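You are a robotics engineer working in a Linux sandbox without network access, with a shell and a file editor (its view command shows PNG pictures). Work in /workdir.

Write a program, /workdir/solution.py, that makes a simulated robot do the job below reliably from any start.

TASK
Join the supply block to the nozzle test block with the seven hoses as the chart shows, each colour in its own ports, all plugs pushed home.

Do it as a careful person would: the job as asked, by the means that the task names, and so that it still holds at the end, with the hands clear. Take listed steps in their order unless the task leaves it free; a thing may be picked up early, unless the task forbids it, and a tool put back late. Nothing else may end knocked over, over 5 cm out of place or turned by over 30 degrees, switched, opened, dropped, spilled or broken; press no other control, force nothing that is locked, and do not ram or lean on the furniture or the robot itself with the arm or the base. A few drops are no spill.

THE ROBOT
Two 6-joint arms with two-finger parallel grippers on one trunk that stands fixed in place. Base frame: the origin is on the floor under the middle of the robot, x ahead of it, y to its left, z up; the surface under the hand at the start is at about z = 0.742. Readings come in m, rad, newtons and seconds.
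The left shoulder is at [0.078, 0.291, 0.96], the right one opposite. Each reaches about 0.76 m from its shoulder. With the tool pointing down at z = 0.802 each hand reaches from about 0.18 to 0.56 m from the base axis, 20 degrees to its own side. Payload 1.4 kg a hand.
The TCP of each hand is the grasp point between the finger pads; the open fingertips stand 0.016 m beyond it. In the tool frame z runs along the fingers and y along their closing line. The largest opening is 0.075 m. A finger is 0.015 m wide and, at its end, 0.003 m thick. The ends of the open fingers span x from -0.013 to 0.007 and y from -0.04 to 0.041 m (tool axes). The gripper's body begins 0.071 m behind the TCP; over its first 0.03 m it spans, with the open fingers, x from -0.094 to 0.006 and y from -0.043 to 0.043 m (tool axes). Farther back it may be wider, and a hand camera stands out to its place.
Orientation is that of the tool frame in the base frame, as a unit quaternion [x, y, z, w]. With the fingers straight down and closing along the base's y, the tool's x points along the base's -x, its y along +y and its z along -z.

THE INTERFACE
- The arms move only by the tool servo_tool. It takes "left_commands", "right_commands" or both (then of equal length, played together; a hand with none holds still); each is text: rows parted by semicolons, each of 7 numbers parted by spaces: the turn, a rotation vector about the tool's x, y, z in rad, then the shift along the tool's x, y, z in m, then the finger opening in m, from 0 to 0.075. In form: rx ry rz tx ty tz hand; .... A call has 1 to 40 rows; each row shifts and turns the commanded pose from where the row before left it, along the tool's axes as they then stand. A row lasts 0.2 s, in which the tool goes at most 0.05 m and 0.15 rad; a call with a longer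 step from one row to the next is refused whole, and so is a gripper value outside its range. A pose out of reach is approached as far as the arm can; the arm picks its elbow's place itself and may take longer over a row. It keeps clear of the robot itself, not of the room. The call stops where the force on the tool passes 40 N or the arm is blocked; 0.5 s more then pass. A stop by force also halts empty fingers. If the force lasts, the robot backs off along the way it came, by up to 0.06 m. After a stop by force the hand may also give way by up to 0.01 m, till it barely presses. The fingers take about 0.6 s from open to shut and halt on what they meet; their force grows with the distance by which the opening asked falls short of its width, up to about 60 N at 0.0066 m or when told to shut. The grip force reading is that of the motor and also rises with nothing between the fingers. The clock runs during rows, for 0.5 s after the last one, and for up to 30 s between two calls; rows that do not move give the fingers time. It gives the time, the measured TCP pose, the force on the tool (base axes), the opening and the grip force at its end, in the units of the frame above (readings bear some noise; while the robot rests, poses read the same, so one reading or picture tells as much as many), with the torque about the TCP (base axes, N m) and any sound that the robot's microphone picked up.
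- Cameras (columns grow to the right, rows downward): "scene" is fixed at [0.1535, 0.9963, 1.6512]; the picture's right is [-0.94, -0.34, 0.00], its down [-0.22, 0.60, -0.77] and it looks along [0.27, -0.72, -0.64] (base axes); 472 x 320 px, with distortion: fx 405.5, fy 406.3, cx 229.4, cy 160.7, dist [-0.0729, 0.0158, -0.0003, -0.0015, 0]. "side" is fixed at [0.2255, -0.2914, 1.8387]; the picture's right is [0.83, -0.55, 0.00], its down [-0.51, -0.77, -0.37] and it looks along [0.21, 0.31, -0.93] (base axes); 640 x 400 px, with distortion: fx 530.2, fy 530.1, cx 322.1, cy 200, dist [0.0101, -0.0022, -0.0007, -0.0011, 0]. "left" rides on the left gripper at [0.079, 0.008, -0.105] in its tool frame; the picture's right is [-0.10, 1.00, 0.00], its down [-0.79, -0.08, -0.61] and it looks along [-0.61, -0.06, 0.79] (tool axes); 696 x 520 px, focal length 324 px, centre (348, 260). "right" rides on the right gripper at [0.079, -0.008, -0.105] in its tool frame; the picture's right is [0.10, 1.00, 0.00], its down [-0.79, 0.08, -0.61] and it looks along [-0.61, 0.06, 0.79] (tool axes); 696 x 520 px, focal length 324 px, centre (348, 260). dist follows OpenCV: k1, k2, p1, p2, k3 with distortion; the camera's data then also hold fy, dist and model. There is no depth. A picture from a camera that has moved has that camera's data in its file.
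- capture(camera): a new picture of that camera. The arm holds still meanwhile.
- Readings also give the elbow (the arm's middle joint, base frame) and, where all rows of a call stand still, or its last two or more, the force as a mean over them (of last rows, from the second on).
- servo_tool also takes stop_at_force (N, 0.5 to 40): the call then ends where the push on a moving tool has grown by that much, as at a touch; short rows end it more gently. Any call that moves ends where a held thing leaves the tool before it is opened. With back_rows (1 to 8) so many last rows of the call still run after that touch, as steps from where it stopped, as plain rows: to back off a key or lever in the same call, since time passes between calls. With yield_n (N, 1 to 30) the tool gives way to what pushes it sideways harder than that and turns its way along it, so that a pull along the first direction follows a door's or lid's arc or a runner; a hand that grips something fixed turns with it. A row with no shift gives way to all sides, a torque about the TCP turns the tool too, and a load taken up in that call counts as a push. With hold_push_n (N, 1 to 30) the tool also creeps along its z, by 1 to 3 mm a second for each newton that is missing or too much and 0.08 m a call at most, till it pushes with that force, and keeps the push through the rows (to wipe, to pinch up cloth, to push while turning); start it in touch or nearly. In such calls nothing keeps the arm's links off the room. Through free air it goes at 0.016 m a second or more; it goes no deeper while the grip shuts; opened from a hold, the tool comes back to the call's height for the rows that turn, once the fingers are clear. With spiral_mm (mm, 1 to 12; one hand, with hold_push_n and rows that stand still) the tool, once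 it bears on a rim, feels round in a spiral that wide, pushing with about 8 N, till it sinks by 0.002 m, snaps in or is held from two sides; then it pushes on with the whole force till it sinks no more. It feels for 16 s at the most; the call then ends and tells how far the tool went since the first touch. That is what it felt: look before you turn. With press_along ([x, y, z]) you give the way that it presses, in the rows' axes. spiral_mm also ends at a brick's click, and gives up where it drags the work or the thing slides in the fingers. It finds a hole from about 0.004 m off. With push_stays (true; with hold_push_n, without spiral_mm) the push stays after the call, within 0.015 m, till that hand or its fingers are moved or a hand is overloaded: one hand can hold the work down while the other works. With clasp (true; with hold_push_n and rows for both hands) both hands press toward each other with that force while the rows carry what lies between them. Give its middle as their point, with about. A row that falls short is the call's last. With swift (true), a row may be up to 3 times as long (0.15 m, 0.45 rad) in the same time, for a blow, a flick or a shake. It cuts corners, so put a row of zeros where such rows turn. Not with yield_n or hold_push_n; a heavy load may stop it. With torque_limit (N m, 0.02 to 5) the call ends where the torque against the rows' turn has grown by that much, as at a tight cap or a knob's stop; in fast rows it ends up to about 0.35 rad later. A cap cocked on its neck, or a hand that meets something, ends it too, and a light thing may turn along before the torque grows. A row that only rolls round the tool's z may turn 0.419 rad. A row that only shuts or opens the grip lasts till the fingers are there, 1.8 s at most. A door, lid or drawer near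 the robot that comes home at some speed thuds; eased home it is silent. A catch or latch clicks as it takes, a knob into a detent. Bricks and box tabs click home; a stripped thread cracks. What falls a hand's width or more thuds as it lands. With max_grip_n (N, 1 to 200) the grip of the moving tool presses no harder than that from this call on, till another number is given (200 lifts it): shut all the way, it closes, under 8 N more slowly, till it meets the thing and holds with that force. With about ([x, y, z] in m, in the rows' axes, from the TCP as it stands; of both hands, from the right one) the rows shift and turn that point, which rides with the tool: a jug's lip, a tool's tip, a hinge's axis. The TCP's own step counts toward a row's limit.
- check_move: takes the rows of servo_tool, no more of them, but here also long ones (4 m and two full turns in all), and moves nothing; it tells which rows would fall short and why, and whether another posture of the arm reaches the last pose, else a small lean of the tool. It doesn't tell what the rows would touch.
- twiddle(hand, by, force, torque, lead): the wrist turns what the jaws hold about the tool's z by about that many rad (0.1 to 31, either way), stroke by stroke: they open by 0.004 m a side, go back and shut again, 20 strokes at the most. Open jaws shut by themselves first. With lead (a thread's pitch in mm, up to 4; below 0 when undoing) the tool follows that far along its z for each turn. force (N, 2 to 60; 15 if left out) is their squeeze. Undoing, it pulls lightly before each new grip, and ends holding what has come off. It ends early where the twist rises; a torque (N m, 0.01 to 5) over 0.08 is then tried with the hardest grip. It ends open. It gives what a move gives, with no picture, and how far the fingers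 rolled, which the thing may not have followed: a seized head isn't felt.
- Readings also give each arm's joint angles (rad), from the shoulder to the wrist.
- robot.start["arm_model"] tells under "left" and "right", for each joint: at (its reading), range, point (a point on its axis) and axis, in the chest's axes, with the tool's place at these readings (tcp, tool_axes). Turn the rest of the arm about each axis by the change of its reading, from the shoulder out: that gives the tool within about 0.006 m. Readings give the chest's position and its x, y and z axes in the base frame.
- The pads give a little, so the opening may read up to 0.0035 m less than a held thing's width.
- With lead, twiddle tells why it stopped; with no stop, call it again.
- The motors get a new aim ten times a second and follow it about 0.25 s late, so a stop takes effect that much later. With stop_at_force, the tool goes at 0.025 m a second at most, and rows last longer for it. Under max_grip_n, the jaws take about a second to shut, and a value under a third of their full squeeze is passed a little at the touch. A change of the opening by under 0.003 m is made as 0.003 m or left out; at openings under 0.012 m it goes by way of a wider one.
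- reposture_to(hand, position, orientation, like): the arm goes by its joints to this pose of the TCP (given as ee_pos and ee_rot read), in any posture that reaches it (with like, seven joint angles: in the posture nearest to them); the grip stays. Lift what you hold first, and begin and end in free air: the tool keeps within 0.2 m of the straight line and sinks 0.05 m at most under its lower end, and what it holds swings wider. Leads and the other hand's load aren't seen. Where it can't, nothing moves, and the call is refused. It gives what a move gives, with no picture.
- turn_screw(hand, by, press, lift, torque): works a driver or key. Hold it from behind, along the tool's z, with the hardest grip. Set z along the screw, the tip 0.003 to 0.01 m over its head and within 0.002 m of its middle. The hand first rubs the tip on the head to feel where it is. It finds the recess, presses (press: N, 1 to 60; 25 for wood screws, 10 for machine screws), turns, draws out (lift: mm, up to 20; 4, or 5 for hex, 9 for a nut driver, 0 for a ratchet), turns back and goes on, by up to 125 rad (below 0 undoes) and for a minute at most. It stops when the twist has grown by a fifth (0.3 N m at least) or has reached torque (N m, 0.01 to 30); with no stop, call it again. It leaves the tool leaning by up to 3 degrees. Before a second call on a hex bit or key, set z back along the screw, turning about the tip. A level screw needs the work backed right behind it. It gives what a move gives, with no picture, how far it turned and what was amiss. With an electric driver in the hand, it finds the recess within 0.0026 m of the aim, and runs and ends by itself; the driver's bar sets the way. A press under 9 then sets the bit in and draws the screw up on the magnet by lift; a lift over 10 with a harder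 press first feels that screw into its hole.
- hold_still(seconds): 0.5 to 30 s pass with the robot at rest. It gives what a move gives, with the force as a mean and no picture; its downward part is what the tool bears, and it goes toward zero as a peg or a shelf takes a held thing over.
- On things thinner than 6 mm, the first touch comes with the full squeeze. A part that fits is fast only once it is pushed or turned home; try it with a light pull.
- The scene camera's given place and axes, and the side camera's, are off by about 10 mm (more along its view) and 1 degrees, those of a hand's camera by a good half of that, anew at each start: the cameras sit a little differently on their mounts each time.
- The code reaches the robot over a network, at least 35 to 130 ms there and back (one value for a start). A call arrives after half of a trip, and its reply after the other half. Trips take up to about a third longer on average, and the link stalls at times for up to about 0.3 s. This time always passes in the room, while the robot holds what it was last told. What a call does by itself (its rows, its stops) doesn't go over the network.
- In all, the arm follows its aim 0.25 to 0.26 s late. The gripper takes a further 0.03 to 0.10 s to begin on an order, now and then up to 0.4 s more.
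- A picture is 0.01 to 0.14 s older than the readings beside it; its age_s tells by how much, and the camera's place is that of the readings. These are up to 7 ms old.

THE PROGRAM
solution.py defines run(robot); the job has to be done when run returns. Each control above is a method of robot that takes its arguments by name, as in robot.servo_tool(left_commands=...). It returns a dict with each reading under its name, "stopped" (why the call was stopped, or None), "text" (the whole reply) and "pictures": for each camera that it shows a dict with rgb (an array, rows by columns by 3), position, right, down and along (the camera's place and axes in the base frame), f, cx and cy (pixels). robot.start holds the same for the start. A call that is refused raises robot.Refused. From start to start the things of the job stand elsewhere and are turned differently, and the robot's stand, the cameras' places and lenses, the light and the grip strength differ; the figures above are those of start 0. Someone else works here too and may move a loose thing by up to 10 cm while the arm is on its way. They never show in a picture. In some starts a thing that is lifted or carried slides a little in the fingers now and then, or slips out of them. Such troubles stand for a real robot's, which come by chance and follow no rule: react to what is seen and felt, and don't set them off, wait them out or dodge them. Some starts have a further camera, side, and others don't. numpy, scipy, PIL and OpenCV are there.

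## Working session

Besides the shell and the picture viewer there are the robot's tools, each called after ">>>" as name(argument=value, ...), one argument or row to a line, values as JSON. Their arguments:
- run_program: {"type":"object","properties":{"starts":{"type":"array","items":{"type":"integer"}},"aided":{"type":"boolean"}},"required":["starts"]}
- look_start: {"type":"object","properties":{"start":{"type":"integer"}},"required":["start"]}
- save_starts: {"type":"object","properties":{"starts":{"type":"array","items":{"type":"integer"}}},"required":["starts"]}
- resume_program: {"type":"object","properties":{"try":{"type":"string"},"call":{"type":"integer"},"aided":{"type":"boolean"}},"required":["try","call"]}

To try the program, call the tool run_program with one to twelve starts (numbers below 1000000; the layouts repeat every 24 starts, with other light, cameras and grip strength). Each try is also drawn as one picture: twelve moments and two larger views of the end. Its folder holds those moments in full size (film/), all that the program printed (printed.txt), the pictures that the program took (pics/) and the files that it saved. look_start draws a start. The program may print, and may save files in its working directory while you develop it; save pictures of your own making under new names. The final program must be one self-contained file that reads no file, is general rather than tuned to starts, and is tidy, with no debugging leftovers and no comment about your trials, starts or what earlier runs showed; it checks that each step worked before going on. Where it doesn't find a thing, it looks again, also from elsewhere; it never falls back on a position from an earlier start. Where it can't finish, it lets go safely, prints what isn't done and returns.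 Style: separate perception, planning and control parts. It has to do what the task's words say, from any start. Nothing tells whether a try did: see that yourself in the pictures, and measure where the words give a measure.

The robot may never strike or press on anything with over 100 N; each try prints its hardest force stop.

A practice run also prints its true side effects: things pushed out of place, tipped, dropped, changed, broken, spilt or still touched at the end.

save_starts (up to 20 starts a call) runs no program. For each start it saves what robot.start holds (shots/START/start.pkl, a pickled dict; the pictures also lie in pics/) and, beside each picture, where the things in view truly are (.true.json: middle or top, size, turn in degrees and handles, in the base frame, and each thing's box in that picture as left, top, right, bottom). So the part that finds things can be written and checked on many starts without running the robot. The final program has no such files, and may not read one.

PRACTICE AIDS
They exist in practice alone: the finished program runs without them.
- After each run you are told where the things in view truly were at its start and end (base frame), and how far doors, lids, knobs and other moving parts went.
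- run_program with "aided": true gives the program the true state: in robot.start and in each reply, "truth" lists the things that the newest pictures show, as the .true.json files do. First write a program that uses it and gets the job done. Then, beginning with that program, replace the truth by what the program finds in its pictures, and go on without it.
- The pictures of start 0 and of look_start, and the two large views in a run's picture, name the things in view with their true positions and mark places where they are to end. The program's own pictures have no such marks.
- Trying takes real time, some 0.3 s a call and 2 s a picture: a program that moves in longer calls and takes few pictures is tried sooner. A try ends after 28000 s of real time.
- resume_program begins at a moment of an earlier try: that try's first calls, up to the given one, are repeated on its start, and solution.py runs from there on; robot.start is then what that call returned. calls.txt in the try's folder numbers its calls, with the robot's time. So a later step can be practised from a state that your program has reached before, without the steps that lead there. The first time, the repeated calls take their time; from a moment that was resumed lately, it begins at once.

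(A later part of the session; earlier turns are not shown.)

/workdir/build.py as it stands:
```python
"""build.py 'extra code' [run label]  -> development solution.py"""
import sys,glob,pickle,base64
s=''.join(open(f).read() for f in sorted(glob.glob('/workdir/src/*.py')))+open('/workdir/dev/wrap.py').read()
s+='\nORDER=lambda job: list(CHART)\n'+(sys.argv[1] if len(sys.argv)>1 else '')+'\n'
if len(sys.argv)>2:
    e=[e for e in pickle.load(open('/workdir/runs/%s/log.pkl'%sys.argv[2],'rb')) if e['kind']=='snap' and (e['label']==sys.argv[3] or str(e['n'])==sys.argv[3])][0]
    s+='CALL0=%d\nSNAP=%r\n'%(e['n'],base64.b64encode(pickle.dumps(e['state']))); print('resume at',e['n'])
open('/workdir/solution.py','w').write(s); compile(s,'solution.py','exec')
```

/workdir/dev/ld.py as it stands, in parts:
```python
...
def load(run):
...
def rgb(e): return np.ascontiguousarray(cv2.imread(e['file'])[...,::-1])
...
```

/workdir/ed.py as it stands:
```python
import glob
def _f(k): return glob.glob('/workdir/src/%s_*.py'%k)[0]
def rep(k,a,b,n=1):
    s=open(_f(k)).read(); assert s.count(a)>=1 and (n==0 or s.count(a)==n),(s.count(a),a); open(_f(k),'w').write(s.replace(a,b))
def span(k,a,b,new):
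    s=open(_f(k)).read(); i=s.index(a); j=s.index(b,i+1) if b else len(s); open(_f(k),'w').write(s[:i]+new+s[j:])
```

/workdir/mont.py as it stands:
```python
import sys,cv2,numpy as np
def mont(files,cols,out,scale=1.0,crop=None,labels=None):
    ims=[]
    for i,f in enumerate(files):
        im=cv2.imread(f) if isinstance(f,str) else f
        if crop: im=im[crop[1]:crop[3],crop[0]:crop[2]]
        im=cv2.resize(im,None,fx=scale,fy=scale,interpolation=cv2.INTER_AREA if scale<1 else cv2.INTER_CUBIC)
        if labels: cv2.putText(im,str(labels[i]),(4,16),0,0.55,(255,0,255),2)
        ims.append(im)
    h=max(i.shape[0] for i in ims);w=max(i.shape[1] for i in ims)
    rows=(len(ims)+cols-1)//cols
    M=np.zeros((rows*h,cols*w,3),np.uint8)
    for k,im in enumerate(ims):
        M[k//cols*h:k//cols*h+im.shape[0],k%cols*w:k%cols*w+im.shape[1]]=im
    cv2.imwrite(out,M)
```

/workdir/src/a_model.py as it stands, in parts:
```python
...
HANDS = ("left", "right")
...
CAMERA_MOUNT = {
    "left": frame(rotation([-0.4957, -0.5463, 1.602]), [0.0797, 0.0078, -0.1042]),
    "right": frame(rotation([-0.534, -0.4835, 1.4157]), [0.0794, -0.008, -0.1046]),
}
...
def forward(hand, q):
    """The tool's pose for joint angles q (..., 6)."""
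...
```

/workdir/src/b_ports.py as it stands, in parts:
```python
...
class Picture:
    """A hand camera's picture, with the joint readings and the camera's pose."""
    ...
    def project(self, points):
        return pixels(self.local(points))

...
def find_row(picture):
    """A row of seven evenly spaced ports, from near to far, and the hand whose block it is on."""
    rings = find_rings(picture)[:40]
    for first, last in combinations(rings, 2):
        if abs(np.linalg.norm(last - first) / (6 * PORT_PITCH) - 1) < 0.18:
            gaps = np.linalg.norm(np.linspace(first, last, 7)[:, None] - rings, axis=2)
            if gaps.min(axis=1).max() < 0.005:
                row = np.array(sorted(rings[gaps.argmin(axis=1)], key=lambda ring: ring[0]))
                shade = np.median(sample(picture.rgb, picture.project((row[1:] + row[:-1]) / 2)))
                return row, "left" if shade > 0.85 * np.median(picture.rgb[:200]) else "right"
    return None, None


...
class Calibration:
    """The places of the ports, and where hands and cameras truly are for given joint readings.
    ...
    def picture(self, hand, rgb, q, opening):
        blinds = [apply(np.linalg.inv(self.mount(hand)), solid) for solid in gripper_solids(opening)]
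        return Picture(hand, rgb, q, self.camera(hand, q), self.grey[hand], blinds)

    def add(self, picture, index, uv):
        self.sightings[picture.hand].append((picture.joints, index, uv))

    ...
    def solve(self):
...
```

```bash
cd /workdir; cat src/f_job.py; tail -5 solution.py; cat dev/ev.py dev/ld.py dev/fv.py
```

```text
class Job:
    """The steps of the job, each checked before the next."""

    REST = {hand: frame(attitude(0.0, 10.0), [0.32, 0.33 * SIDE[hand], 1.0]) for hand in HANDS}
    # Heading, tilt, distance, and how far beyond the middle of the ports to look.
    SURVEY = [(-80, 48, 0.26, 0.02), (-45, 38, 0.40, 0.0), (0, 35, 0.22, 0.0), (-30, 25, 0.2, 0.06),
              (-60, 10, 0.2, -0.02), (-10, -20, 0.22, -0.03), (10, 0, 0.27, -0.05)]

    def __init__(self, robot):
        self.arms = Arms(robot)
        self.calibration = self.planner = None
        self.grips = {}  # for each hand that holds a plug, that plug in the tool frame
        self.seated = {}  # for each port index, the colour of the plug that is home in it

    # ---- looking and moving ----

    def look(self, hand):
        picture = self.calibration.picture(hand, self.arms.capture(hand), self.arms.joints(hand), self.arms.width(hand))
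        keep(picture, self)  # dev
        return picture

    def pose(self, hand):
        return self.calibration.tool(hand, self.arms.joints(hand))

    def held_plug(self, hand):
        return self.grips[hand].moved(self.pose(hand))

    def travel(self, poses, settle=(), pace=0.6):
        goals = {hand: self.calibration.joints(hand, pose) for hand, pose in poses.items()}
        if min(joint_room(goal) for goal in goals.values()) < -0.02:
            raise Setback("a pose is out of reach")
        self.arms.glide(self.planner.ways(self.arms.aim, goals, self.arms.opening), pace, settle)

    def straight(self, hand, pose, steps):
        """Joint angles for a short way to the pose, ahead of it by the joints' friction."""
        start, goal = self.arms.aim[hand], self.calibration.joints(hand, pose)
        lead = STICTION * np.tanh((goal - start) / STICTION)
        return np.linspace(start, goal, steps + 1)[1:] + lead

    def holds_plug(self, hand):
        return self.arms.opening[hand] == 0 and 0.0116 < self.arms.width(hand) < 0.0148

    # ---- the survey ----

    def sweep_to(self, poses):
        self.arms.glide({hand: np.linspace(self.arms.aim[hand], inverse(hand, pose), 25)
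                         for hand, pose in poses.items()}, 0.7)
        self.arms.wait(0.5)

    def first_sight(self, hand):
        """Looks across the table till a whole row of ports is in the picture."""
        places = [(x, y) for x in (0.42, 0.54, 0.3) for y in (0.0, -0.1, 0.1, -0.2, 0.2)]
        if self.calibration:
            places.insert(0, self.calibration.rows[HANDS.index(hand), :2])
        for place in places:
            self.sweep_to({hand: view_pose(hand, np.append(place, BLOCK_TOP), -80, 20, 0.33)})
            q = self.arms.joints(hand)
            picture = Picture(hand, self.arms.capture(hand), q, forward(hand, q) @ CAMERA_MOUNT[hand], None, [])
            keep(picture, self)  # dev
            row, side = find_row(picture)
            if side:
                self.calibration = self.calibration or Calibration(row, side)
                self.calibration.add(picture, 7 * HANDS.index(side) + np.arange(7), picture.project(row))
                return picture
        raise Setback("the ports were not found")

    def survey(self):
        """Finds the ports and calibrates each arm by views of them from many sides."""
        self.sweep_to(self.REST)
        for hand in HANDS:
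            pictures, calibration = [self.first_sight(hand)], self.calibration
            for heading, tilt, distance, beyond in self.SURVEY:
                calibration.solve()
                target = calibration.ports.mean(axis=0) + [beyond, 0.02 * SIDE[hand], 0.0]
                self.sweep_to({hand: view_pose(hand, target, heading, tilt, distance)})
                pictures.append(self.look(hand))
                index, uv = sight_ports(pictures[-1], calibration.ports, 30)
                if len(index) >= 4:
                    calibration.add(pictures[-1], index, uv)
            calibration.fingertips[hand] = find_fingertips(pictures)
            calibration.solve()
            for picture in pictures:
                picture.camera = calibration.camera(hand, picture.joints)
            calibration.grey[hand] = find_grey(pictures, calibration.ports)
            note(hand, [(len(m), *m.mean(0).round(1).tolist()) for m in calibration.misfits(hand)])  # dev
            self.sweep_to({hand: self.REST[hand]})
        self.planner = Planner(self.calibration)
        note("bench", self.planner.bench[:2, 3])  # dev

    # ---- taking up a hose ----

    def find_hose(self, colour):
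        """Looks the table over, as far as needed, for the plug of that colour that is best to take."""
        first = "left" if CHART[colour]["left"].startswith("P") else "right"
        views = [(-0.11, 0.2, 0, -10), (0.0, 0.2, -60, 5), (0.16, 0.2, 0, 20), (0.0, 0.0, -60, 5),
                 (-0.11, 0.33, 0, -10), (-0.16, 0.03, -30, -5)]
        grasps = []
        for number, (hand, (x, y, heading, tilt)) in enumerate(product((first, OTHER[first]), views)):
            target = apply(self.planner.bench, [x, SIDE[hand] * y, TABLE_Z])
            self.arms.opening[hand] = WIDE_OPEN
            self.travel({hand: view_pose(hand, target, heading, tilt, 0.31), OTHER[hand]: self.REST[OTHER[hand]]})
            self.arms.wait(0.5)
            picture = self.look(hand)
            for plug in lying_plugs(picture, colour, TABLE_Z):
                if plug.score > 0.5 and is_painted(picture, colour, plug):
                    grasps += [self.planner.grasp_lying(taker, plug) for taker in (hand, OTHER[hand])]
                    seen("lying", colour, plug, [picture], "cost %.2f %.2f" % (grasps[-2].cost, grasps[-1].cost))  # dev
            best = min(grasps, key=lambda grasp: grasp.cost, default=None)
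            if best and best.cost < 2.0 + number:
                return best
        raise Setback("the hose was not found within reach")

    def pick_up(self, colour):
        grasp = self.find_hose(colour)
        hand = grasp.hand
        self.arms.opening[hand] = 0.05
        self.travel({hand: shifted(grasp.pose, 0.05 * UP), OTHER[hand]: self.REST[OTHER[hand]]}, [hand])
        self.arms.trust_readings(hand)
        picture = self.look(hand)
        plugs = plugs_near(picture, colour, Belief(grasp.plug, [0.008, 0.008, 0.002], [0.3, 0.3, 0.06]))
        if plugs: seen("close", colour, plugs[0], [picture])  # dev
        if not plugs or plugs[0].score < 0.45 or not is_painted(picture, colour, plugs[0]):
            raise Setback("the plug is no longer where it was seen")
        grasp = self.planner.grasp_lying(hand, plugs[0])
        self.arms.opening[hand] = grasp.opening
        self.travel({hand: shifted(grasp.pose, 0.024 * UP)}, [hand])
        self.arms.must_play({hand: self.straight(hand, grasp.pose, 5)})
        grip = grasp.plug.moved(np.linalg.inv(self.pose(hand)))
        note("pick", hand, "angle %.0f open %.3f cost %.2f" % (grip_angle(grip), grasp.opening, grasp.cost), grip.centre * 1000, "roll %.2f" % grasp.pose[2, 1])  # dev
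        self.arms.grip(hand, 0.0)
        note("width", self.arms.width(hand))  # dev
        self.arms.must_play({hand: self.straight(hand, shifted(grasp.pose, 0.04 * UP), 4)})
        self.confirm_grip(hand, colour, grip)
        self.travel({hand: self.planner.hoist(hand, grasp.plug)}, pace=0.5)

    def confirm_grip(self, hand, colour, grip):
        """Checks by the opening and by eye that the hand holds the plug, and notes how."""
        picture = self.look(hand)
        grip = Plug(grip.centre * [1, 0, 1], unit(grip.axis * [1, 0, 1]))
        pose = self.pose(hand)
        belief = Belief(grip.moved(pose), [0.003, 0.001, 0.003], 0.02, pose[:3, :3])
        plugs = plugs_near(picture, colour, belief)
        if plugs: g = plugs[0].moved(np.linalg.inv(pose)); seen("held", colour, plugs[0], [picture], "w %.4f angle %.0f/%.0f" % (self.arms.width(hand), grip_angle(g), grip_angle(grip)), (g.centre * 1000).round(1), (grip.centre * 1000).round(1), belief=belief)  # dev
        if not self.holds_plug(hand) or not plugs or plugs[0].score < 0.25:
            raise Setback("the fingers did not close on the plug")
        self.grips[hand] = Plug(apply(np.linalg.inv(pose), plugs[0].centre), grip.axis)

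    # ---- passing the hose between the hands ----

    def take_hanging(self, hand, colour):
        """Takes the plug that hangs from the other hand."""
        holder, angle = OTHER[hand], GRIP_ANGLE
        offer = self.planner.presentation(holder, self.grips[holder])
        plug = Plug(dangle(offer, self.grips[holder]), -UP)
        if hand in self.grips:
            grasp = self.planner.grasp_hanging(hand, plug, offer, angle)
            self.travel({holder: offer, hand: grasp}, pace=0.5)
            del self.grips[hand]
            self.arms.grip(hand, WIDE_OPEN)
            self.travel({hand: shifted(grasp, -0.06 * unit(grasp[:3, 2] * [1, 1, 0]))})
        self.arms.opening[hand] = WIDE_OPEN
        self.travel({holder: offer, hand: view_pose(hand, plug.centre, -35, 60, 0.25)}, pace=0.45)
        self.arms.wait(2.0)
        pictures = [self.look(hand), self.look(holder)]
        belief = Belief(plug, 0.04, 0.3)
        plug = locate_plug(pictures, colour, belief, 0.004)
        seen("hanging", colour, plug, pictures, "off", ((plug.centre - belief.plug.centre) * 1000).round(1), plug.axis.round(2), belief=belief)  # dev
        if plug.score < 0.3:
            raise Setback("the hanging plug was not found")
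        for step in range(5):
            self.travel({hand: self.planner.grasp_hanging(hand, plug, self.pose(holder), angle)}, [hand], 0.5)
            self.arms.trust_readings(hand)
            picture, pose = self.look(hand), self.pose(hand)
            plugs = plugs_near(picture, colour, Belief(plug, 0.012, [0.03, 0.1, 0.03], pose[:3, :3]))
            if not plugs or plugs[0].score < 0.35:
                raise Setback("the hanging plug was lost from sight")
            plug = plugs[0]
            grip = plug.moved(np.linalg.inv(pose))
            short = (grip.centre - GRIP_POINT) @ np.cross(grip.axis, [0, 1, 0])
            seen("near", colour, plug, [picture], "angle %.0f short %.1f" % (angle, short * 1000), ((grip.centre - GRIP_POINT) * 1000).round(1), plug.axis.round(2))  # dev
            if short < 0.002 and np.linalg.norm(grip.centre - GRIP_POINT) < 0.01:
                self.arms.must_play({hand: self.straight(hand, shifted(pose, plug.centre - apply(pose, GRIP_POINT)), 2)})
                self.arms.grip(hand, 0.0)
                self.confirm_grip(hand, colour, Plug(GRIP_POINT, grip.axis))
                return
            # A plug that keeps ahead of the fingers is pushed by the gripper's body on its hose.
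            if short > (0.002 if step else 0.006):
                angle += min(1 + 400 * short, 5)
        raise Setback("the hanging plug kept moving away")

    def well_held(self, hand):
        grip = self.grips.get(hand)
        return grip is not None and abs(grip_angle(grip) - GRIP_ANGLE) < 8

    # ---- plugging in ----

    def measure(self, hand, colour, port, spread):
        """Finds the held plug in both cameras' pictures, relative to the ports."""
        pictures = [self.look(hand), self.look(OTHER[hand])]
        marks = [anchor(picture, self.calibration.ports, self.seated, port) for picture in pictures]
        pose = pictures[0].camera @ np.linalg.inv(self.calibration.mount(hand))
        fingers = [pictures[1].local(apply(pose, solid)) for solid in gripper_solids(self.arms.width(hand))[:2]]
        pictures[1].hide(min(fingers, key=lambda corners: np.linalg.norm(corners[0])))
        belief = Belief(self.grips[hand].moved(pose), [spread, 0.001, spread], 0.02, pose[:3, :3])
        plug = locate_plug(pictures, colour, belief, 0.0007)
        grip = plug.moved(np.linalg.inv(pose))
        seen("port", colour, plug, pictures, "marks", marks, "tip", ((plug.tip - port) * 1000).round(1), "lean", np.degrees(plug.axis[:2]).round(1), "grip %.1f" % grip_angle(grip), (grip.centre * 1000).round(1), belief=belief, port=port)  # dev
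        if plug.score < 0.15:
            raise Setback("the held plug was not seen")
        self.grips[hand] = grip
        return plug

    def pressing(self, hand, q, forces):
        """Joint angles to command so that the plug, resting at q, presses down with these forces."""
        return q - np.outer(forces, levers(hand, q, self.grips[hand].tip) / STIFFNESS)

    def plug_in(self, hand, colour):
        other, port = OTHER[hand], self.calibration.port(hand, CHART[colour][hand])
        heading = self.planner.plugging_heading(hand, self.grips[hand], port)
        pose = upright_pose(self.grips[hand], heading, port + HOVER * UP)
        blank = self.calibration.picture(other, np.zeros((*PICTURE_SIZE[::-1], 3)), self.arms.joints(other), self.arms.width(other))
        watch = self.planner.watch_pose(other, port, pose, other in self.grips, blank)
        note("plug in", hand, "heading", heading)  # dev
        self.travel({hand: shifted(pose, 0.004 * UP), other: watch}, [hand], 0.5)
        self.arms.trust_readings(hand)
        aimed = self.measure(hand, colour, port, 0.003).moved(np.linalg.inv(self.pose(hand)))
        nudge = np.zeros(3)
        for attempt in range(6):
            note("nudge", (nudge * 1000).round(1), "aim %.1f" % grip_angle(aimed))  # dev
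            pose = upright_pose(aimed, heading, port + nudge)
            self.travel({hand: shifted(pose, HOVER * UP)}, [hand], 0.3)
            descent = self.straight(hand, shifted(pose, -0.002 * UP), 4)
            resting = descent[-1]
            self.arms.must_play({hand: np.vstack([descent, self.pressing(hand, resting, [2, 4, 6])])})
            plug = self.measure(hand, colour, port, 0.0015)
            miss = (port - plug.tip) * [1, 1, 0]
            if np.linalg.norm(miss) < 0.0011 and degrees_between(plug.axis, -UP) < 3:
                self.arms.play({hand: self.pressing(hand, resting, [10, 14, 18, 22, 26, 29, 31, 33, 28, 23, 18, 13, 8, 4])})
                note("stroke", self.arms.heard, self.arms.force(hand), truth(colour, plug))  # dev
                if "snap" in self.arms.heard:
                    self.seated[int(np.linalg.norm(self.calibration.ports - port, axis=1).argmin())] = colour
                    self.let_go(hand, pose)
                    note("seated", truth(colour, seated_plug(port)))  # dev
                    return
            self.arms.must_play({hand: np.vstack([resting, self.calibration.joints(hand, shifted(pose, HOVER * UP))])})
            nudge += 0.8 * miss
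            axis = unit(aimed.axis + 0.7 * (plug.axis + UP) @ pose[:3, :3])
            aimed = Plug(aimed.tip - TIP_REACH * axis, axis)
        raise Setback("the plug did not snap in")

    def let_go(self, hand, pose):
        """Opens the fingers round a seated plug and draws them back."""
        self.arms.play({hand: [self.calibration.joints(hand, shifted(pose, -0.009 * UP))]})
        del self.grips[hand]
        self.arms.grip(hand, 0.03)
        back = 0.025 * UP - 0.035 * unit(pose[:3, 2] * [1, 1, 0])
        self.arms.glide({hand: np.linspace(self.arms.aim[hand], self.calibration.joints(hand, shifted(pose, back)), 5)}, 0.3, [hand])
        self.arms.trust_readings(hand)

    def connect(self, colour):
        self.pick_up(colour)
        for _ in range(4):
            lacking = sorted((hand for hand in HANDS if not self.well_held(hand)), key=self.grips.__contains__)
            if not lacking:
                break
            self.take_hanging(lacking[0], colour)
        snapshot(self, "held " + colour)  # dev
        for hand in HANDS:
            self.plug_in(hand, colour)


def run(robot):
    job = Job(robot)
    if not restore(job):  # dev
        job.survey()
    for colour in ORDER(job):
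        snapshot(job, "hose " + colour)  # dev
        job.connect(colour)
            print('END t%.0f real %.0f cpu %.0f calls %d'%(PROXY.t,_time.time()-t0,_time.process_time(),PROXY.n)); _pickle.dump(LOG,open('log.pkl','wb')); _pickle.dump(EV,open('ev.pkl','wb'))

ORDER=lambda job: list(CHART)
TMAX=260
ORDER=lambda job: [['yellow','white'],['black','orange'],['blue','red'],['white','blue']][int(job.planner.bench[0,3]*1e5)%4]
"""ev.py pattern kinds [from to] : crops of the logged sightings"""
from ld import *
def events(run):
    L,caps,_=load(run); EV=pickle.load(open('/workdir/runs/%s/ev.pkl'%run,'rb'))
    sn=[e for e in L if e['kind']=='snap']
    if not sn: return
    cal=Calibration.__new__(Calibration); cal.__dict__.update(sn[0]['state']['cal'])
    for v in EV:
        def pics(v=v):
            ps=[]
            for k,c in zip(v['pics'],v['cams']):
                e=caps[k]; p=cal.picture(e['hand'],rgb(e),e['q'],e['opening']); p.camera=c; p.e=e; ps.append(p)
            return ps
        yield v,pics,cal
def runs(pat): return sorted(os.path.basename(d) for p in pat.split(',') for d in glob.glob('/workdir/runs/'+p))
if __name__=='__main__':
    ims=[]; lo,hi=(map(int,sys.argv[3:5]) if len(sys.argv)>3 else (0,1e9))
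    for run in runs(sys.argv[1]):
        for v,pics,cal in events(run):
            if v['kind'] in sys.argv[2] and lo<=v['n']<=hi:
                for p in pics(): ims.append(crop(p,Plug(**v['plug']),'%s %d %s %.2f'%(run[9:],v['n'],v['kind'][:4],v['plug']['score'])))
    print(len(ims)); mont(ims[:70],10,'/workdir/v/a.png')
import pickle,glob,cv2,numpy as np,json,os,sys
sys.path.insert(0,'/workdir')
np.set_printoptions(precision=4,suppress=True,linewidth=170)
from mont import mont
for _f in sorted(glob.glob('/workdir/src/*.py')): exec(compile(open(_f).read(),_f,'exec'),globals())
def load(run):
    d='/workdir/runs/'+run
    L=pickle.load(open(d+'/log.pkl','rb'))
    caps=[e for e in L if e['kind']=='capture']
    fs=[f for f in sorted(glob.glob(d+'/pics/*.png'),key=lambda f:int(os.path.basename(f).split('_')[0])) if not os.path.basename(f).startswith('000')]
    fs=fs[len(fs)-len(caps):]
    for e,f in zip(caps,fs): e['file']=f
    cal=None
    for e in L:
        if e['kind']=='cal':
            cal=Calibration.__new__(Calibration); cal.__dict__.update(e['state'])
    return L,caps,cal
def rgb(e): return np.ascontiguousarray(cv2.imread(e['file'])[...,::-1])
def crop(p,x,label='',size=150,span=.032):
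    c=p.local(x.centre); a=x.axis@p.camera[:3,:3]; n=unit(np.cross(a,c)); w=np.cross(n,a); w*=-np.sign((w@c)*(a@c))
    uv=pixels(c+OUTLINE@np.array([a,n,w])); m=pixels(c); r=span*FOCAL/c[2]; k=size/(2*r)
    M=np.array([[k,0,size/2-k*m[0]],[0,k,size/2-k*m[1]]])
    im=cv2.warpAffine(np.ascontiguousarray(p.rgb[...,::-1]),M,(size,size),flags=cv2.INTER_CUBIC)
    for u in (uv-m)*k+size/2: cv2.circle(im,tuple((u*8).astype(int).tolist()),5,(255,0,255),-1,cv2.LINE_AA,3)
    cv2.putText(im,label,(2,12),0,.42,(0,255,255),1); return im
"""fv.py scale cols run:n,n,... : pictures captured right after these calls"""
from ld import *
ims=[];lab=[]
for a in sys.argv[3:]:
    run,ns=a.split(':'); L,caps,_=load(run.replace('_','_start'))
    for n in ns.split(','):
        for e in caps:
            if e['n']==int(n.rstrip('lr')): ims.append(e['file']); lab.append('%s %s %s'%(run,n,e['hand']))
mont(ims,int(sys.argv[2]),'/workdir/v/a.png',float(sys.argv[1]),labels=lab)
```

```bash
cd /workdir; python3 - <<'E'
from ed import *
rep('b','shade > 0.85 * np.median(picture.rgb[:200])','shade > np.median(picture.rgb[:200])')
E
python3 build.py "TMAX=260
ORDER=lambda job: [['yellow','white'],['black','orange'],['blue','red'],['white','blue']][int(job.planner.bench[0,3]*1e5)%4]"
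```

```text
(no output)
```

>>> run_program(
  starts=[36,37,38,39,40,41,42,43,44,45,46,47],
  aided=true,
)

```text
start 36: the program ran to its end; ended at 8 s after 5 calls; force stops 0; side effects: none; picture: runs/027_start36/film.png
truly, at the start (base frame, m): white hose middle [0.475, 0.225, 0.744]; white hose plug middle [0.327, 0.225, 0.747], turned 90.0 degrees; white hose plug middle [0.623, 0.226, 0.747], turned 90.0 degrees; yellow hose middle [0.464, 0.185, 0.744]; yellow hose plug middle [0.315, 0.192, 0.747], turned 87.0 degrees; yellow hose plug middle [0.612, 0.178, 0.747], turned 88.0 degrees; orange hose middle [0.582, 0.153, 0.744]; orange hose plug middle [0.435, 0.132, 0.747], turned 98.0 degrees; orange hose plug middle [0.729, 0.174, 0.747], turned 98.0 degrees; black hose middle [0.532, 0.089, 0.744]; black hose plug middle [0.384, 0.097, 0.747], turned 87.0 degrees; black hose plug middle [0.68, 0.081, 0.747], turned 87.0 degrees; blue hose middle [0.534, -0.204, 0.744]; blue hose plug middle [0.386, -0.222, 0.747], turned 99.0 degrees; blue hose plug middle [0.682, -0.189, 0.747], turned 97.0 degrees; red hose middle [0.439, -0.236, 0.744]
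truly, at the end (base frame, m): white hose middle [0.475, 0.225, 0.744]; white hose plug middle [0.327, 0.225, 0.747], turned 90.0 degrees; white hose plug middle [0.623, 0.226, 0.747], turned 90.0 degrees; yellow hose middle [0.464, 0.185, 0.744]; yellow hose plug middle [0.315, 0.192, 0.747], turned 87.0 degrees; yellow hose plug middle [0.612, 0.178, 0.747], turned 88.0 degrees; orange hose middle [0.582, 0.153, 0.744]; orange hose plug middle [0.435, 0.132, 0.747], turned 98.0 degrees; orange hose plug middle [0.729, 0.174, 0.747], turned 98.0 degrees; black hose middle [0.532, 0.089, 0.744]; black hose plug middle [0.384, 0.097, 0.747], turned 87.0 degrees; black hose plug middle [0.68, 0.081, 0.747], turned 87.0 degrees; blue hose middle [0.534, -0.204, 0.744]; blue hose plug middle [0.386, -0.222, 0.747], turned 99.0 degrees; blue hose plug middle [0.682, -0.189, 0.747], turned 97.0 degrees; red hose middle [0.439, -0.236, 0.744]
  r = _umath_linalg.det(a, signature=signature)

start 37: the program ran to its end; ended at 8 s after 5 calls; force stops 0; side effects: none; picture: runs/027_start37/film.png
truly, at the start (base frame, m): white hose middle [0.411, 0.23, 0.744]; white hose plug middle [0.263, 0.225, 0.747], turned 92.0 degrees; white hose plug middle [0.559, 0.234, 0.747], turned 92.0 degrees; yellow hose middle [0.439, 0.186, 0.744]; yellow hose plug middle [0.29, 0.187, 0.747], turned 90.0 degrees; yellow hose plug middle [0.587, 0.186, 0.747], turned 90.0 degrees; orange hose middle [0.422, 0.152, 0.744]; orange hose plug middle [0.274, 0.154, 0.747], turned 89.0 degrees; orange hose plug middle [0.57, 0.149, 0.747], turned 89.0 degrees; black hose middle [0.463, 0.098, 0.744]; black hose plug middle [0.316, 0.08, 0.747], turned 97.0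 degrees; black hose plug middle [0.61, 0.116, 0.747], turned 97.0 degrees; blue hose middle [0.538, -0.257, 0.744]; blue hose plug middle [0.396, -0.301, 0.747], turned 111.0 degrees; blue hose plug middle [0.683, -0.23, 0.747], turned 97.0 degrees; red hose middle [0.4, -0.216, 0.744]
truly, at the end (base frame, m): white hose middle [0.411, 0.23, 0.744]; white hose plug middle [0.263, 0.225, 0.747], turned 92.0 degrees; white hose plug middle [0.559, 0.234, 0.747], turned 92.0 degrees; yellow hose middle [0.439, 0.186, 0.744]; yellow hose plug middle [0.29, 0.187, 0.747], turned 90.0 degrees; yellow hose plug middle [0.587, 0.186, 0.747], turned 90.0 degrees; orange hose middle [0.422, 0.152, 0.744]; orange hose plug middle [0.274, 0.154, 0.747], turned 89.0 degrees; orange hose plug middle [0.57, 0.149, 0.747], turned 89.0 degrees; black hose middle [0.463, 0.098, 0.744]; black hose plug middle [0.316, 0.08, 0.747], turned 97.0 degrees; black hose plug middle [0.61, 0.116, 0.747], turned 97.0 degrees; blue hose middle [0.538, -0.257, 0.744]; blue hose plug middle [0.396, -0.301, 0.747], turned 111.0 degrees; blue hose plug middle [0.683, -0.23, 0.747], turned 97.0 degrees; red hose middle [0.4, -0.216, 0.744]
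  r = _umath_linalg.det(a, signature=signature)

start 38: the program ran to its end; ended at 8 s after 5 calls; force stops 0; side effects: none; picture: runs/027_start38/film.png
truly, at the start (base frame, m): white hose middle [0.499, 0.186, 0.75]; white hose plug middle [0.352, 0.205, 0.747], turned -97.0 degrees; white hose plug middle [0.645, 0.159, 0.747], turned -102.0 degrees; yellow hose middle [0.448, 0.181, 0.745]; yellow hose plug middle [0.3, 0.186, 0.747], turned 86.0 degrees; yellow hose plug middle [0.597, 0.18, 0.748], turned 91.0 degrees; orange hose middle [0.539, 0.188, 0.744]; orange hose plug middle [0.397, 0.145, 0.747], turned 106.0 degrees; orange hose plug middle [0.68, 0.235, 0.747], turned 110.0 degrees; black hose middle [0.478, 0.112, 0.744]; black hose plug middle [0.333, 0.083, 0.747], turned 101.0 degrees; black hose plug middle [0.623, 0.141, 0.747], turned 101.0 degrees; blue hose middle [0.483, -0.205, 0.744]; blue hose plug middle [0.335, -0.219, 0.747], turned 95.0 degrees; blue hose plug middle [0.631, -0.192, 0.747], turned 95.0 degrees; red hose middle [0.526, -0.282, 0.744]
truly, at the end (base frame, m): white hose middle [0.499, 0.186, 0.75]; white hose plug middle [0.352, 0.205, 0.747], turned -97.0 degrees; white hose plug middle [0.645, 0.159, 0.747], turned -102.0 degrees; yellow hose middle [0.448, 0.181, 0.745]; yellow hose plug middle [0.3, 0.186, 0.747], turned 86.0 degrees; yellow hose plug middle [0.597, 0.18, 0.748], turned 91.0 degrees; orange hose middle [0.539, 0.188, 0.744]; orange hose plug middle [0.397, 0.145, 0.747], turned 106.0 degrees; orange hose plug middle [0.68, 0.235, 0.747], turned 110.0 degrees; black hose middle [0.478, 0.112, 0.744]; black hose plug middle [0.333, 0.083, 0.747], turned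 101.0 degrees; black hose plug middle [0.623, 0.141, 0.747], turned 101.0 degrees; blue hose middle [0.483, -0.205, 0.744]; blue hose plug middle [0.335, -0.219, 0.747], turned 95.0 degrees; blue hose plug middle [0.631, -0.192, 0.747], turned 95.0 degrees; red hose middle [0.526, -0.282, 0.744]
  r = _umath_linalg.det(a, signature=signature)

start 39: the program ran to its end; ended at 8 s after 5 calls; force stops 0; side effects: none; picture: runs/027_start39/film.png
truly, at the start (base frame, m): white hose middle [0.462, 0.285, 0.744]; white hose plug middle [0.314, 0.285, 0.747], turned 90.0 degrees; white hose plug middle [0.61, 0.285, 0.747], turned 90.0 degrees; yellow hose middle [0.45, 0.246, 0.744]; yellow hose plug middle [0.302, 0.243, 0.747], turned 91.0 degrees; yellow hose plug middle [0.598, 0.249, 0.747], turned 91.0 degrees; orange hose middle [0.455, 0.187, 0.744]; orange hose plug middle [0.307, 0.187, 0.747], turned 90.0 degrees; orange hose plug middle [0.603, 0.188, 0.747], turned 90.0 degrees; black hose middle [0.439, 0.152, 0.744]; black hose plug middle [0.29, 0.156, 0.747], turned 89.0 degrees; black hose plug middle [0.587, 0.149, 0.747], turned 89.0 degrees; blue hose middle [0.554, -0.184, 0.744]; blue hose plug middle [0.407, -0.16, 0.747], turned 81.0 degrees; blue hose plug middle [0.701, -0.204, 0.747], turned 84.0 degrees; red hose middle [0.487, -0.225, 0.744]
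truly, at the end (base frame, m): white hose middle [0.462, 0.285, 0.744]; white hose plug middle [0.314, 0.285, 0.747], turned 90.0 degrees; white hose plug middle [0.61, 0.285, 0.747], turned 90.0 degrees; yellow hose middle [0.45, 0.246, 0.744]; yellow hose plug middle [0.302, 0.243, 0.747], turned 91.0 degrees; yellow hose plug middle [0.598, 0.249, 0.747], turned 91.0 degrees; orange hose middle [0.455, 0.187, 0.744]; orange hose plug middle [0.307, 0.187, 0.747], turned 90.0 degrees; orange hose plug middle [0.603, 0.188, 0.747], turned 90.0 degrees; black hose middle [0.439, 0.152, 0.744]; black hose plug middle [0.29, 0.156, 0.747], turned 89.0 degrees; black hose plug middle [0.587, 0.149, 0.747], turned 89.0 degrees; blue hose middle [0.554, -0.184, 0.744]; blue hose plug middle [0.407, -0.16, 0.747], turned 81.0 degrees; blue hose plug middle [0.701, -0.204, 0.747], turned 84.0 degrees; red hose middle [0.487, -0.225, 0.744]
  r = _umath_linalg.det(a, signature=signature)

start 40: the program ran to its end; ended at 8 s after 5 calls; force stops 0; side effects: none; picture: runs/027_start40/film.png
truly, at the start (base frame, m): white hose middle [0.506, 0.181, 0.744]; white hose plug middle [0.358, 0.18, 0.747], turned 90.0 degrees; white hose plug middle [0.655, 0.182, 0.747], turned 90.0 degrees; yellow hose middle [0.453, 0.148, 0.744]; yellow hose plug middle [0.305, 0.146, 0.747], turned 91.0 degrees; yellow hose plug middle [0.601, 0.149, 0.747], turned 91.0 degrees; orange hose middle [0.532, 0.111, 0.744]; orange hose plug middle [0.386, 0.086, 0.747], turned 100.0 degrees; orange hose plug middle [0.678, 0.137, 0.747], turned 100.0 degrees; black hose middle [0.503, 0.045, 0.744]; black hose plug middle [0.355, 0.048, 0.747], turned 89.0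 degrees; black hose plug middle [0.651, 0.042, 0.747], turned 89.0 degrees; blue hose middle [0.466, -0.264, 0.744]; blue hose plug middle [0.317, -0.257, 0.747], turned 87.0 degrees; blue hose plug middle [0.614, -0.271, 0.747], turned 87.0 degrees; red hose middle [0.444, -0.315, 0.744]
truly, at the end (base frame, m): white hose middle [0.506, 0.181, 0.744]; white hose plug middle [0.358, 0.18, 0.747], turned 90.0 degrees; white hose plug middle [0.655, 0.182, 0.747], turned 90.0 degrees; yellow hose middle [0.453, 0.148, 0.744]; yellow hose plug middle [0.305, 0.146, 0.747], turned 91.0 degrees; yellow hose plug middle [0.601, 0.149, 0.747], turned 91.0 degrees; orange hose middle [0.532, 0.111, 0.744]; orange hose plug middle [0.386, 0.086, 0.747], turned 100.0 degrees; orange hose plug middle [0.678, 0.137, 0.747], turned 100.0 degrees; black hose middle [0.503, 0.045, 0.744]; black hose plug middle [0.355, 0.048, 0.747], turned 89.0 degrees; black hose plug middle [0.651, 0.042, 0.747], turned 89.0 degrees; blue hose middle [0.466, -0.264, 0.744]; blue hose plug middle [0.317, -0.257, 0.747], turned 87.0 degrees; blue hose plug middle [0.614, -0.271, 0.747], turned 87.0 degrees; red hose middle [0.444, -0.315, 0.744]
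  r = _umath_linalg.det(a, signature=signature)

start 41: the program ran to its end; ended at 7 s after 5 calls; force stops 0; side effects: none; picture: runs/027_start41/film.png
truly, at the start (base frame, m): white hose middle [0.412, 0.185, 0.744]; white hose plug middle [0.264, 0.185, 0.747], turned 90.0 degrees; white hose plug middle [0.56, 0.185, 0.747], turned 90.0 degrees; yellow hose middle [0.471, 0.147, 0.744]; yellow hose plug middle [0.323, 0.148, 0.747], turned 90.0 degrees; yellow hose plug middle [0.62, 0.145, 0.747], turned 90.0 degrees; orange hose middle [0.425, 0.091, 0.744]; orange hose plug middle [0.277, 0.089, 0.747], turned 91.0 degrees; orange hose plug middle [0.573, 0.093, 0.747], turned 91.0 degrees; black hose middle [0.393, 0.036, 0.744]; black hose plug middle [0.244, 0.023, 0.747], turned 92.0 degrees; black hose plug middle [0.54, 0.034, 0.747], turned 92.0 degrees; blue hose middle [0.43, -0.279, 0.744]; blue hose plug middle [0.282, -0.278, 0.747], turned 90.0 degrees; blue hose plug middle [0.578, -0.279, 0.747], turned 90.0 degrees; red hose middle [0.415, -0.311, 0.744]
truly, at the end (base frame, m): white hose middle [0.412, 0.185, 0.744]; white hose plug middle [0.264, 0.185, 0.747], turned 90.0 degrees; white hose plug middle [0.56, 0.185, 0.747], turned 90.0 degrees; yellow hose middle [0.471, 0.147, 0.744]; yellow hose plug middle [0.323, 0.148, 0.747], turned 90.0 degrees; yellow hose plug middle [0.62, 0.145, 0.747], turned 90.0 degrees; orange hose middle [0.425, 0.091, 0.744]; orange hose plug middle [0.277, 0.089, 0.747], turned 91.0 degrees; orange hose plug middle [0.573, 0.093, 0.747], turned 91.0 degrees; black hose middle [0.393, 0.036, 0.744]; black hose plug middle [0.244, 0.023, 0.747], turned 92.0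 degrees; black hose plug middle [0.54, 0.034, 0.747], turned 92.0 degrees; blue hose middle [0.43, -0.279, 0.744]; blue hose plug middle [0.282, -0.278, 0.747], turned 90.0 degrees; blue hose plug middle [0.578, -0.279, 0.747], turned 90.0 degrees; red hose middle [0.415, -0.311, 0.744]
  r = _umath_linalg.det(a, signature=signature)

start 42: the program ran to its end; ended at 8 s after 5 calls; force stops 0; side effects: none; picture: runs/027_start42/film.png
truly, at the start (base frame, m): white hose middle [0.444, 0.224, 0.744]; white hose plug middle [0.296, 0.222, 0.747], turned 91.0 degrees; white hose plug middle [0.592, 0.225, 0.747], turned 91.0 degrees; yellow hose middle [0.476, 0.18, 0.744]; yellow hose plug middle [0.328, 0.182, 0.747], turned 89.0 degrees; yellow hose plug middle [0.624, 0.178, 0.747], turned 89.0 degrees; orange hose middle [0.49, 0.136, 0.744]; orange hose plug middle [0.342, 0.136, 0.747], turned 90.0 degrees; orange hose plug middle [0.639, 0.136, 0.747], turned 90.0 degrees; black hose middle [0.458, 0.091, 0.744]; black hose plug middle [0.31, 0.1, 0.747], turned 87.0 degrees; black hose plug middle [0.606, 0.083, 0.747], turned 87.0 degrees; blue hose middle [0.555, -0.225, 0.744]; blue hose plug middle [0.409, -0.199, 0.747], turned 80.0 degrees; blue hose plug middle [0.701, -0.252, 0.747], turned 80.0 degrees; red hose middle [0.436, -0.255, 0.744]
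truly, at the end (base frame, m): white hose middle [0.444, 0.224, 0.744]; white hose plug middle [0.296, 0.222, 0.747], turned 91.0 degrees; white hose plug middle [0.592, 0.225, 0.747], turned 91.0 degrees; yellow hose middle [0.476, 0.18, 0.744]; yellow hose plug middle [0.328, 0.182, 0.747], turned 89.0 degrees; yellow hose plug middle [0.624, 0.178, 0.747], turned 89.0 degrees; orange hose middle [0.49, 0.136, 0.744]; orange hose plug middle [0.342, 0.136, 0.747], turned 90.0 degrees; orange hose plug middle [0.639, 0.136, 0.747], turned 90.0 degrees; black hose middle [0.458, 0.091, 0.744]; black hose plug middle [0.31, 0.1, 0.747], turned 87.0 degrees; black hose plug middle [0.606, 0.083, 0.747], turned 87.0 degrees; blue hose middle [0.555, -0.225, 0.744]; blue hose plug middle [0.409, -0.199, 0.747], turned 80.0 degrees; blue hose plug middle [0.701, -0.252, 0.747], turned 80.0 degrees; red hose middle [0.436, -0.255, 0.744]
  r = _umath_linalg.det(a, signature=signature)

start 43: the program ran to its end; ended at 12 s after 8 calls; force stops 0; side effects: none; picture: runs/027_start43/film.png
truly, at the start (base frame, m): white hose middle [0.47, 0.267, 0.744]; white hose plug middle [0.321, 0.267, 0.747], turned 90.0 degrees; white hose plug middle [0.618, 0.266, 0.747], turned 90.0 degrees; yellow hose middle [0.408, 0.23, 0.744]; yellow hose plug middle [0.259, 0.229, 0.747], turned 90.0 degrees; yellow hose plug middle [0.556, 0.23, 0.747], turned 90.0 degrees; orange hose middle [0.495, 0.185, 0.744]; orange hose plug middle [0.347, 0.181, 0.747], turned 91.0 degrees; orange hose plug middle [0.643, 0.188, 0.747], turned 91.0 degrees; black hose middle [0.409, 0.135, 0.744]; black hose plug middle [0.26, 0.128, 0.747], turned 90.0 degrees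; black hose plug middle [0.557, 0.128, 0.747], turned 90.0 degrees; blue hose middle [0.461, -0.156, 0.744]; blue hose plug middle [0.314, -0.175, 0.747], turned 97.0 degrees; blue hose plug middle [0.608, -0.136, 0.747], turned 98.0 degrees; red hose middle [0.437, -0.209, 0.744]
truly, at the end (base frame, m): white hose middle [0.47, 0.267, 0.744]; white hose plug middle [0.321, 0.267, 0.747], turned 90.0 degrees; white hose plug middle [0.618, 0.266, 0.747], turned 90.0 degrees; yellow hose middle [0.408, 0.23, 0.744]; yellow hose plug middle [0.259, 0.229, 0.747], turned 90.0 degrees; yellow hose plug middle [0.556, 0.23, 0.747], turned 90.0 degrees; orange hose middle [0.495, 0.185, 0.744]; orange hose plug middle [0.347, 0.181, 0.747], turned 91.0 degrees; orange hose plug middle [0.643, 0.188, 0.747], turned 91.0 degrees; black hose middle [0.409, 0.135, 0.744]; black hose plug middle [0.26, 0.128, 0.747], turned 90.0 degrees; black hose plug middle [0.557, 0.128, 0.747], turned 90.0 degrees; blue hose middle [0.461, -0.156, 0.744]; blue hose plug middle [0.314, -0.175, 0.747], turned 97.0 degrees; blue hose plug middle [0.608, -0.136, 0.747], turned 98.0 degrees; red hose middle [0.437, -0.209, 0.744]
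  r = _umath_linalg.det(a, signature=signature)

start 44: the program ran to its end; ended at 11 s after 8 calls; force stops 0; side effects: none; picture: runs/027_start44/film.png
truly, at the start (base frame, m): white hose middle [0.46, 0.227, 0.744]; white hose plug middle [0.312, 0.223, 0.747], turned 91.0 degrees; white hose plug middle [0.608, 0.231, 0.747], turned 91.0 degrees; yellow hose middle [0.455, 0.186, 0.744]; yellow hose plug middle [0.307, 0.191, 0.747], turned 88.0 degrees; yellow hose plug middle [0.603, 0.181, 0.747], turned 88.0 degrees; orange hose middle [0.499, 0.142, 0.744]; orange hose plug middle [0.351, 0.146, 0.747], turned 88.0 degrees; orange hose plug middle [0.647, 0.137, 0.747], turned 88.0 degrees; black hose middle [0.532, 0.107, 0.744]; black hose plug middle [0.384, 0.113, 0.747], turned 87.0 degrees; black hose plug middle [0.68, 0.1, 0.747], turned 87.0 degrees; blue hose middle [0.543, -0.216, 0.744]; blue hose plug middle [0.395, -0.217, 0.747], turned 91.0 degrees; blue hose plug middle [0.691, -0.214, 0.747], turned 91.0 degrees; red hose middle [0.54, -0.299, 0.744]
truly, at the end (base frame, m): white hose middle [0.46, 0.227, 0.744]; white hose plug middle [0.312, 0.223, 0.747], turned 91.0 degrees; white hose plug middle [0.608, 0.231, 0.747], turned 91.0 degrees; yellow hose middle [0.455, 0.186, 0.744]; yellow hose plug middle [0.307, 0.191, 0.747], turned 88.0 degrees; yellow hose plug middle [0.603, 0.181, 0.747], turned 88.0 degrees; orange hose middle [0.499, 0.142, 0.744]; orange hose plug middle [0.351, 0.146, 0.747], turned 88.0 degrees; orange hose plug middle [0.647, 0.137, 0.747], turned 88.0 degrees; black hose middle [0.532, 0.107, 0.744]; black hose plug middle [0.384, 0.113, 0.747], turned 87.0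 degrees; black hose plug middle [0.68, 0.1, 0.747], turned 87.0 degrees; blue hose middle [0.543, -0.216, 0.744]; blue hose plug middle [0.395, -0.217, 0.747], turned 91.0 degrees; blue hose plug middle [0.691, -0.214, 0.747], turned 91.0 degrees; red hose middle [0.54, -0.299, 0.744]
  r = _umath_linalg.det(a, signature=signature)

start 45: the program ran to its end; ended at 8 s after 5 calls; force stops 0; side effects: none; picture: runs/027_start45/film.png
truly, at the start (base frame, m): white hose middle [0.462, 0.335, 0.744]; white hose plug middle [0.314, 0.335, 0.747], turned 90.0 degrees; white hose plug middle [0.61, 0.335, 0.747], turned 90.0 degrees; yellow hose middle [0.467, 0.288, 0.744]; yellow hose plug middle [0.319, 0.289, 0.747], turned 89.0 degrees; yellow hose plug middle [0.616, 0.286, 0.747], turned 89.0 degrees; orange hose middle [0.476, 0.248, 0.744]; orange hose plug middle [0.328, 0.256, 0.747], turned 87.0 degrees; orange hose plug middle [0.624, 0.239, 0.747], turned 87.0 degrees; black hose middle [0.454, 0.196, 0.744]; black hose plug middle [0.306, 0.179, 0.747], turned 100.0 degrees; black hose plug middle [0.602, 0.205, 0.747], turned 93.0 degrees; blue hose middle [0.467, -0.113, 0.744]; blue hose plug middle [0.319, -0.106, 0.747], turned 87.0 degrees; blue hose plug middle [0.615, -0.12, 0.747], turned 87.0 degrees; red hose middle [0.446, -0.152, 0.744]
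truly, at the end (base frame, m): white hose middle [0.462, 0.335, 0.744]; white hose plug middle [0.314, 0.335, 0.747], turned 90.0 degrees; white hose plug middle [0.61, 0.335, 0.747], turned 90.0 degrees; yellow hose middle [0.467, 0.288, 0.744]; yellow hose plug middle [0.616, 0.286, 0.747], turned 89.0 degrees; orange hose middle [0.476, 0.248, 0.744]; orange hose plug middle [0.624, 0.239, 0.747], turned 87.0 degrees; black hose middle [0.454, 0.196, 0.744]; black hose plug middle [0.306, 0.179, 0.747], turned 100.0 degrees; black hose plug middle [0.602, 0.205, 0.747], turned 93.0 degrees; blue hose middle [0.467, -0.113, 0.744]; blue hose plug middle [0.319, -0.106, 0.747], turned 87.0 degrees; blue hose plug middle [0.615, -0.12, 0.747], turned 87.0 degrees; red hose middle [0.446, -0.152, 0.744]; red hose plug middle [0.298, -0.146, 0.747], turned 88.0 degrees; red hose plug middle [0.594, -0.159, 0.747], turned 88.0 degrees
  r = _umath_linalg.det(a, signature=signature)

start 46: the program ran to its end; ended at 11 s after 8 calls; force stops 0; side effects: none; picture: runs/027_start46/film.png
truly, at the start (base frame, m): white hose middle [0.402, 0.18, 0.744]; white hose plug middle [0.254, 0.178, 0.747], turned 91.0 degrees; white hose plug middle [0.55, 0.181, 0.747], turned 91.0 degrees; yellow hose middle [0.396, 0.133, 0.744]; yellow hose plug middle [0.248, 0.137, 0.747], turned 88.0 degrees; yellow hose plug middle [0.544, 0.128, 0.747], turned 88.0 degrees; orange hose middle [0.386, 0.098, 0.744]; orange hose plug middle [0.238, 0.099, 0.747], turned 90.0 degrees; orange hose plug middle [0.535, 0.097, 0.747], turned 90.0 degrees; black hose middle [0.458, 0.044, 0.744]; black hose plug middle [0.31, 0.035, 0.747], turned 93.0 degrees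; black hose plug middle [0.606, 0.052, 0.747], turned 93.0 degrees; blue hose middle [0.487, -0.279, 0.744]; blue hose plug middle [0.347, -0.329, 0.747], turned 115.0 degrees; blue hose plug middle [0.631, -0.252, 0.747], turned 96.0 degrees; red hose middle [0.397, -0.264, 0.75]
truly, at the end (base frame, m): white hose middle [0.402, 0.18, 0.744]; white hose plug middle [0.254, 0.178, 0.747], turned 91.0 degrees; white hose plug middle [0.55, 0.181, 0.747], turned 91.0 degrees; yellow hose middle [0.396, 0.133, 0.744]; yellow hose plug middle [0.248, 0.137, 0.747], turned 88.0 degrees; yellow hose plug middle [0.544, 0.128, 0.747], turned 88.0 degrees; orange hose middle [0.386, 0.098, 0.744]; orange hose plug middle [0.238, 0.099, 0.747], turned 90.0 degrees; orange hose plug middle [0.535, 0.097, 0.747], turned 90.0 degrees; black hose middle [0.458, 0.044, 0.744]; black hose plug middle [0.31, 0.035, 0.747], turned 93.0 degrees; black hose plug middle [0.606, 0.052, 0.747], turned 93.0 degrees; blue hose middle [0.487, -0.279, 0.744]; blue hose plug middle [0.347, -0.329, 0.747], turned 115.0 degrees; blue hose plug middle [0.631, -0.252, 0.747], turned 96.0 degrees; red hose middle [0.397, -0.264, 0.75]
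  r = _umath_linalg.det(a, signature=signature)

start 47: the program ran to its end; ended at 8 s after 5 calls; force stops 0; side effects: none; picture: runs/027_start47/film.png
truly, at the start (base frame, m): white hose middle [0.479, 0.26, 0.744]; white hose plug middle [0.331, 0.268, 0.747], turned 87.0 degrees; white hose plug middle [0.627, 0.252, 0.747], turned 87.0 degrees; yellow hose middle [0.398, 0.271, 0.753]; yellow hose plug middle [0.251, 0.283, 0.747], turned 85.0 degrees; yellow hose plug middle [0.546, 0.257, 0.747], turned 85.0 degrees; orange hose middle [0.42, 0.19, 0.745]; orange hose plug middle [0.271, 0.193, 0.747], turned 88.0 degrees; orange hose plug middle [0.568, 0.19, 0.748], turned 91.0 degrees; black hose middle [0.504, 0.179, 0.744]; black hose plug middle [0.357, 0.154, 0.747], turned 100.0 degrees; black hose plug middle [0.65, 0.205, 0.747], turned 100.0 degrees; blue hose middle [0.485, -0.162, 0.744]; blue hose plug middle [0.338, -0.182, 0.747], turned 98.0 degrees; blue hose plug middle [0.632, -0.143, 0.747], turned 98.0 degrees; red hose middle [0.409, -0.204, 0.744]
truly, at the end (base frame, m): white hose middle [0.479, 0.26, 0.744]; white hose plug middle [0.627, 0.252, 0.747], turned 87.0 degrees; yellow hose middle [0.398, 0.271, 0.753]; yellow hose plug middle [0.251, 0.283, 0.747], turned 85.0 degrees; yellow hose plug middle [0.546, 0.257, 0.747], turned 85.0 degrees; orange hose middle [0.42, 0.19, 0.745]; orange hose plug middle [0.271, 0.193, 0.747], turned 88.0 degrees; orange hose plug middle [0.568, 0.19, 0.748], turned 91.0 degrees; black hose middle [0.504, 0.179, 0.744]; black hose plug middle [0.357, 0.154, 0.747], turned 100.0 degrees; black hose plug middle [0.65, 0.205, 0.747], turned 100.0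 degrees; blue hose middle [0.485, -0.162, 0.744]; blue hose plug middle [0.338, -0.182, 0.747], turned 98.0 degrees; blue hose plug middle [0.632, -0.143, 0.747], turned 98.0 degrees; red hose middle [0.409, -0.204, 0.744]; red hose plug middle [0.262, -0.188, 0.747], turned 84.0 degrees
  r = _umath_linalg.det(a, signature=signature)
```

```bash
cd /workdir; cat runs/027_start36/out.txt; cd dev; cat > t.py <<'E'
from ld import *
L,caps,_=load('027_start36')
e=caps[0]; q=e['q']
p=Picture('left',rgb(e),q,forward('left',q)@CAMERA_MOUNT['left'],None,[])
row,side=find_row(p); print(row,side)
c=Calibration(row,side); print(c.rows); c.add(p,7*HANDS.index(side)+np.arange(7),p.project(row)); c.solve(); print(c.rows,c.arms)
E
OMP_NUM_THREADS=1 python3 t.py
```

```text
Traceback (most recent call last):
  File "scipy/spatial/transform/_rotation.pyx", line 1159, in scipy.spatial.transform._rotation.Rotation.from_matrix
numpy.linalg.LinAlgError: SVD did not converge
END t8 real 8 cpu 1 calls 5
[[0.3405 0.0198 0.774 ]
 [0.3765 0.0223 0.774 ]
 [0.412  0.0247 0.774 ]
 [0.4471 0.0271 0.774 ]
 [0.4816 0.0294 0.774 ]
 [0.5156 0.0318 0.774 ]
 [0.5492 0.0341 0.774 ]] left
[[ 0.4471  0.0271  0.0681]
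 [ 0.4555 -0.0966  0.0681]]
[[ 0.4674  0.0203  0.0288]
 [ 0.9262  4.2344 -0.0357]] {'left': array([-0.    , -0.0137,  0.0026, -0.0403,  0.0142, -0.0096, -0.    , -0.0366, -0.009 , -0.0398, -0.    ,  0.    , -0.    , -0.0129,  0.    ,  0.    ,  0.    , -0.0019,
       -0.0001,  0.0006,  0.0009,  0.    ,  0.0001, -0.0001]), 'right': array([ 0.   , -0.012,  0.005,  0.   ,  0.   ,  0.   ,  0.   , -0.038, -0.01 , -0.04 ,  0.   ,  0.   ,  0.   , -0.012,  0.   ,  0.   ,  0.   , -0.002,  0.   ,  0.   ,
        0.   ,  0.   ,  0.   ,  0.   ])}
```

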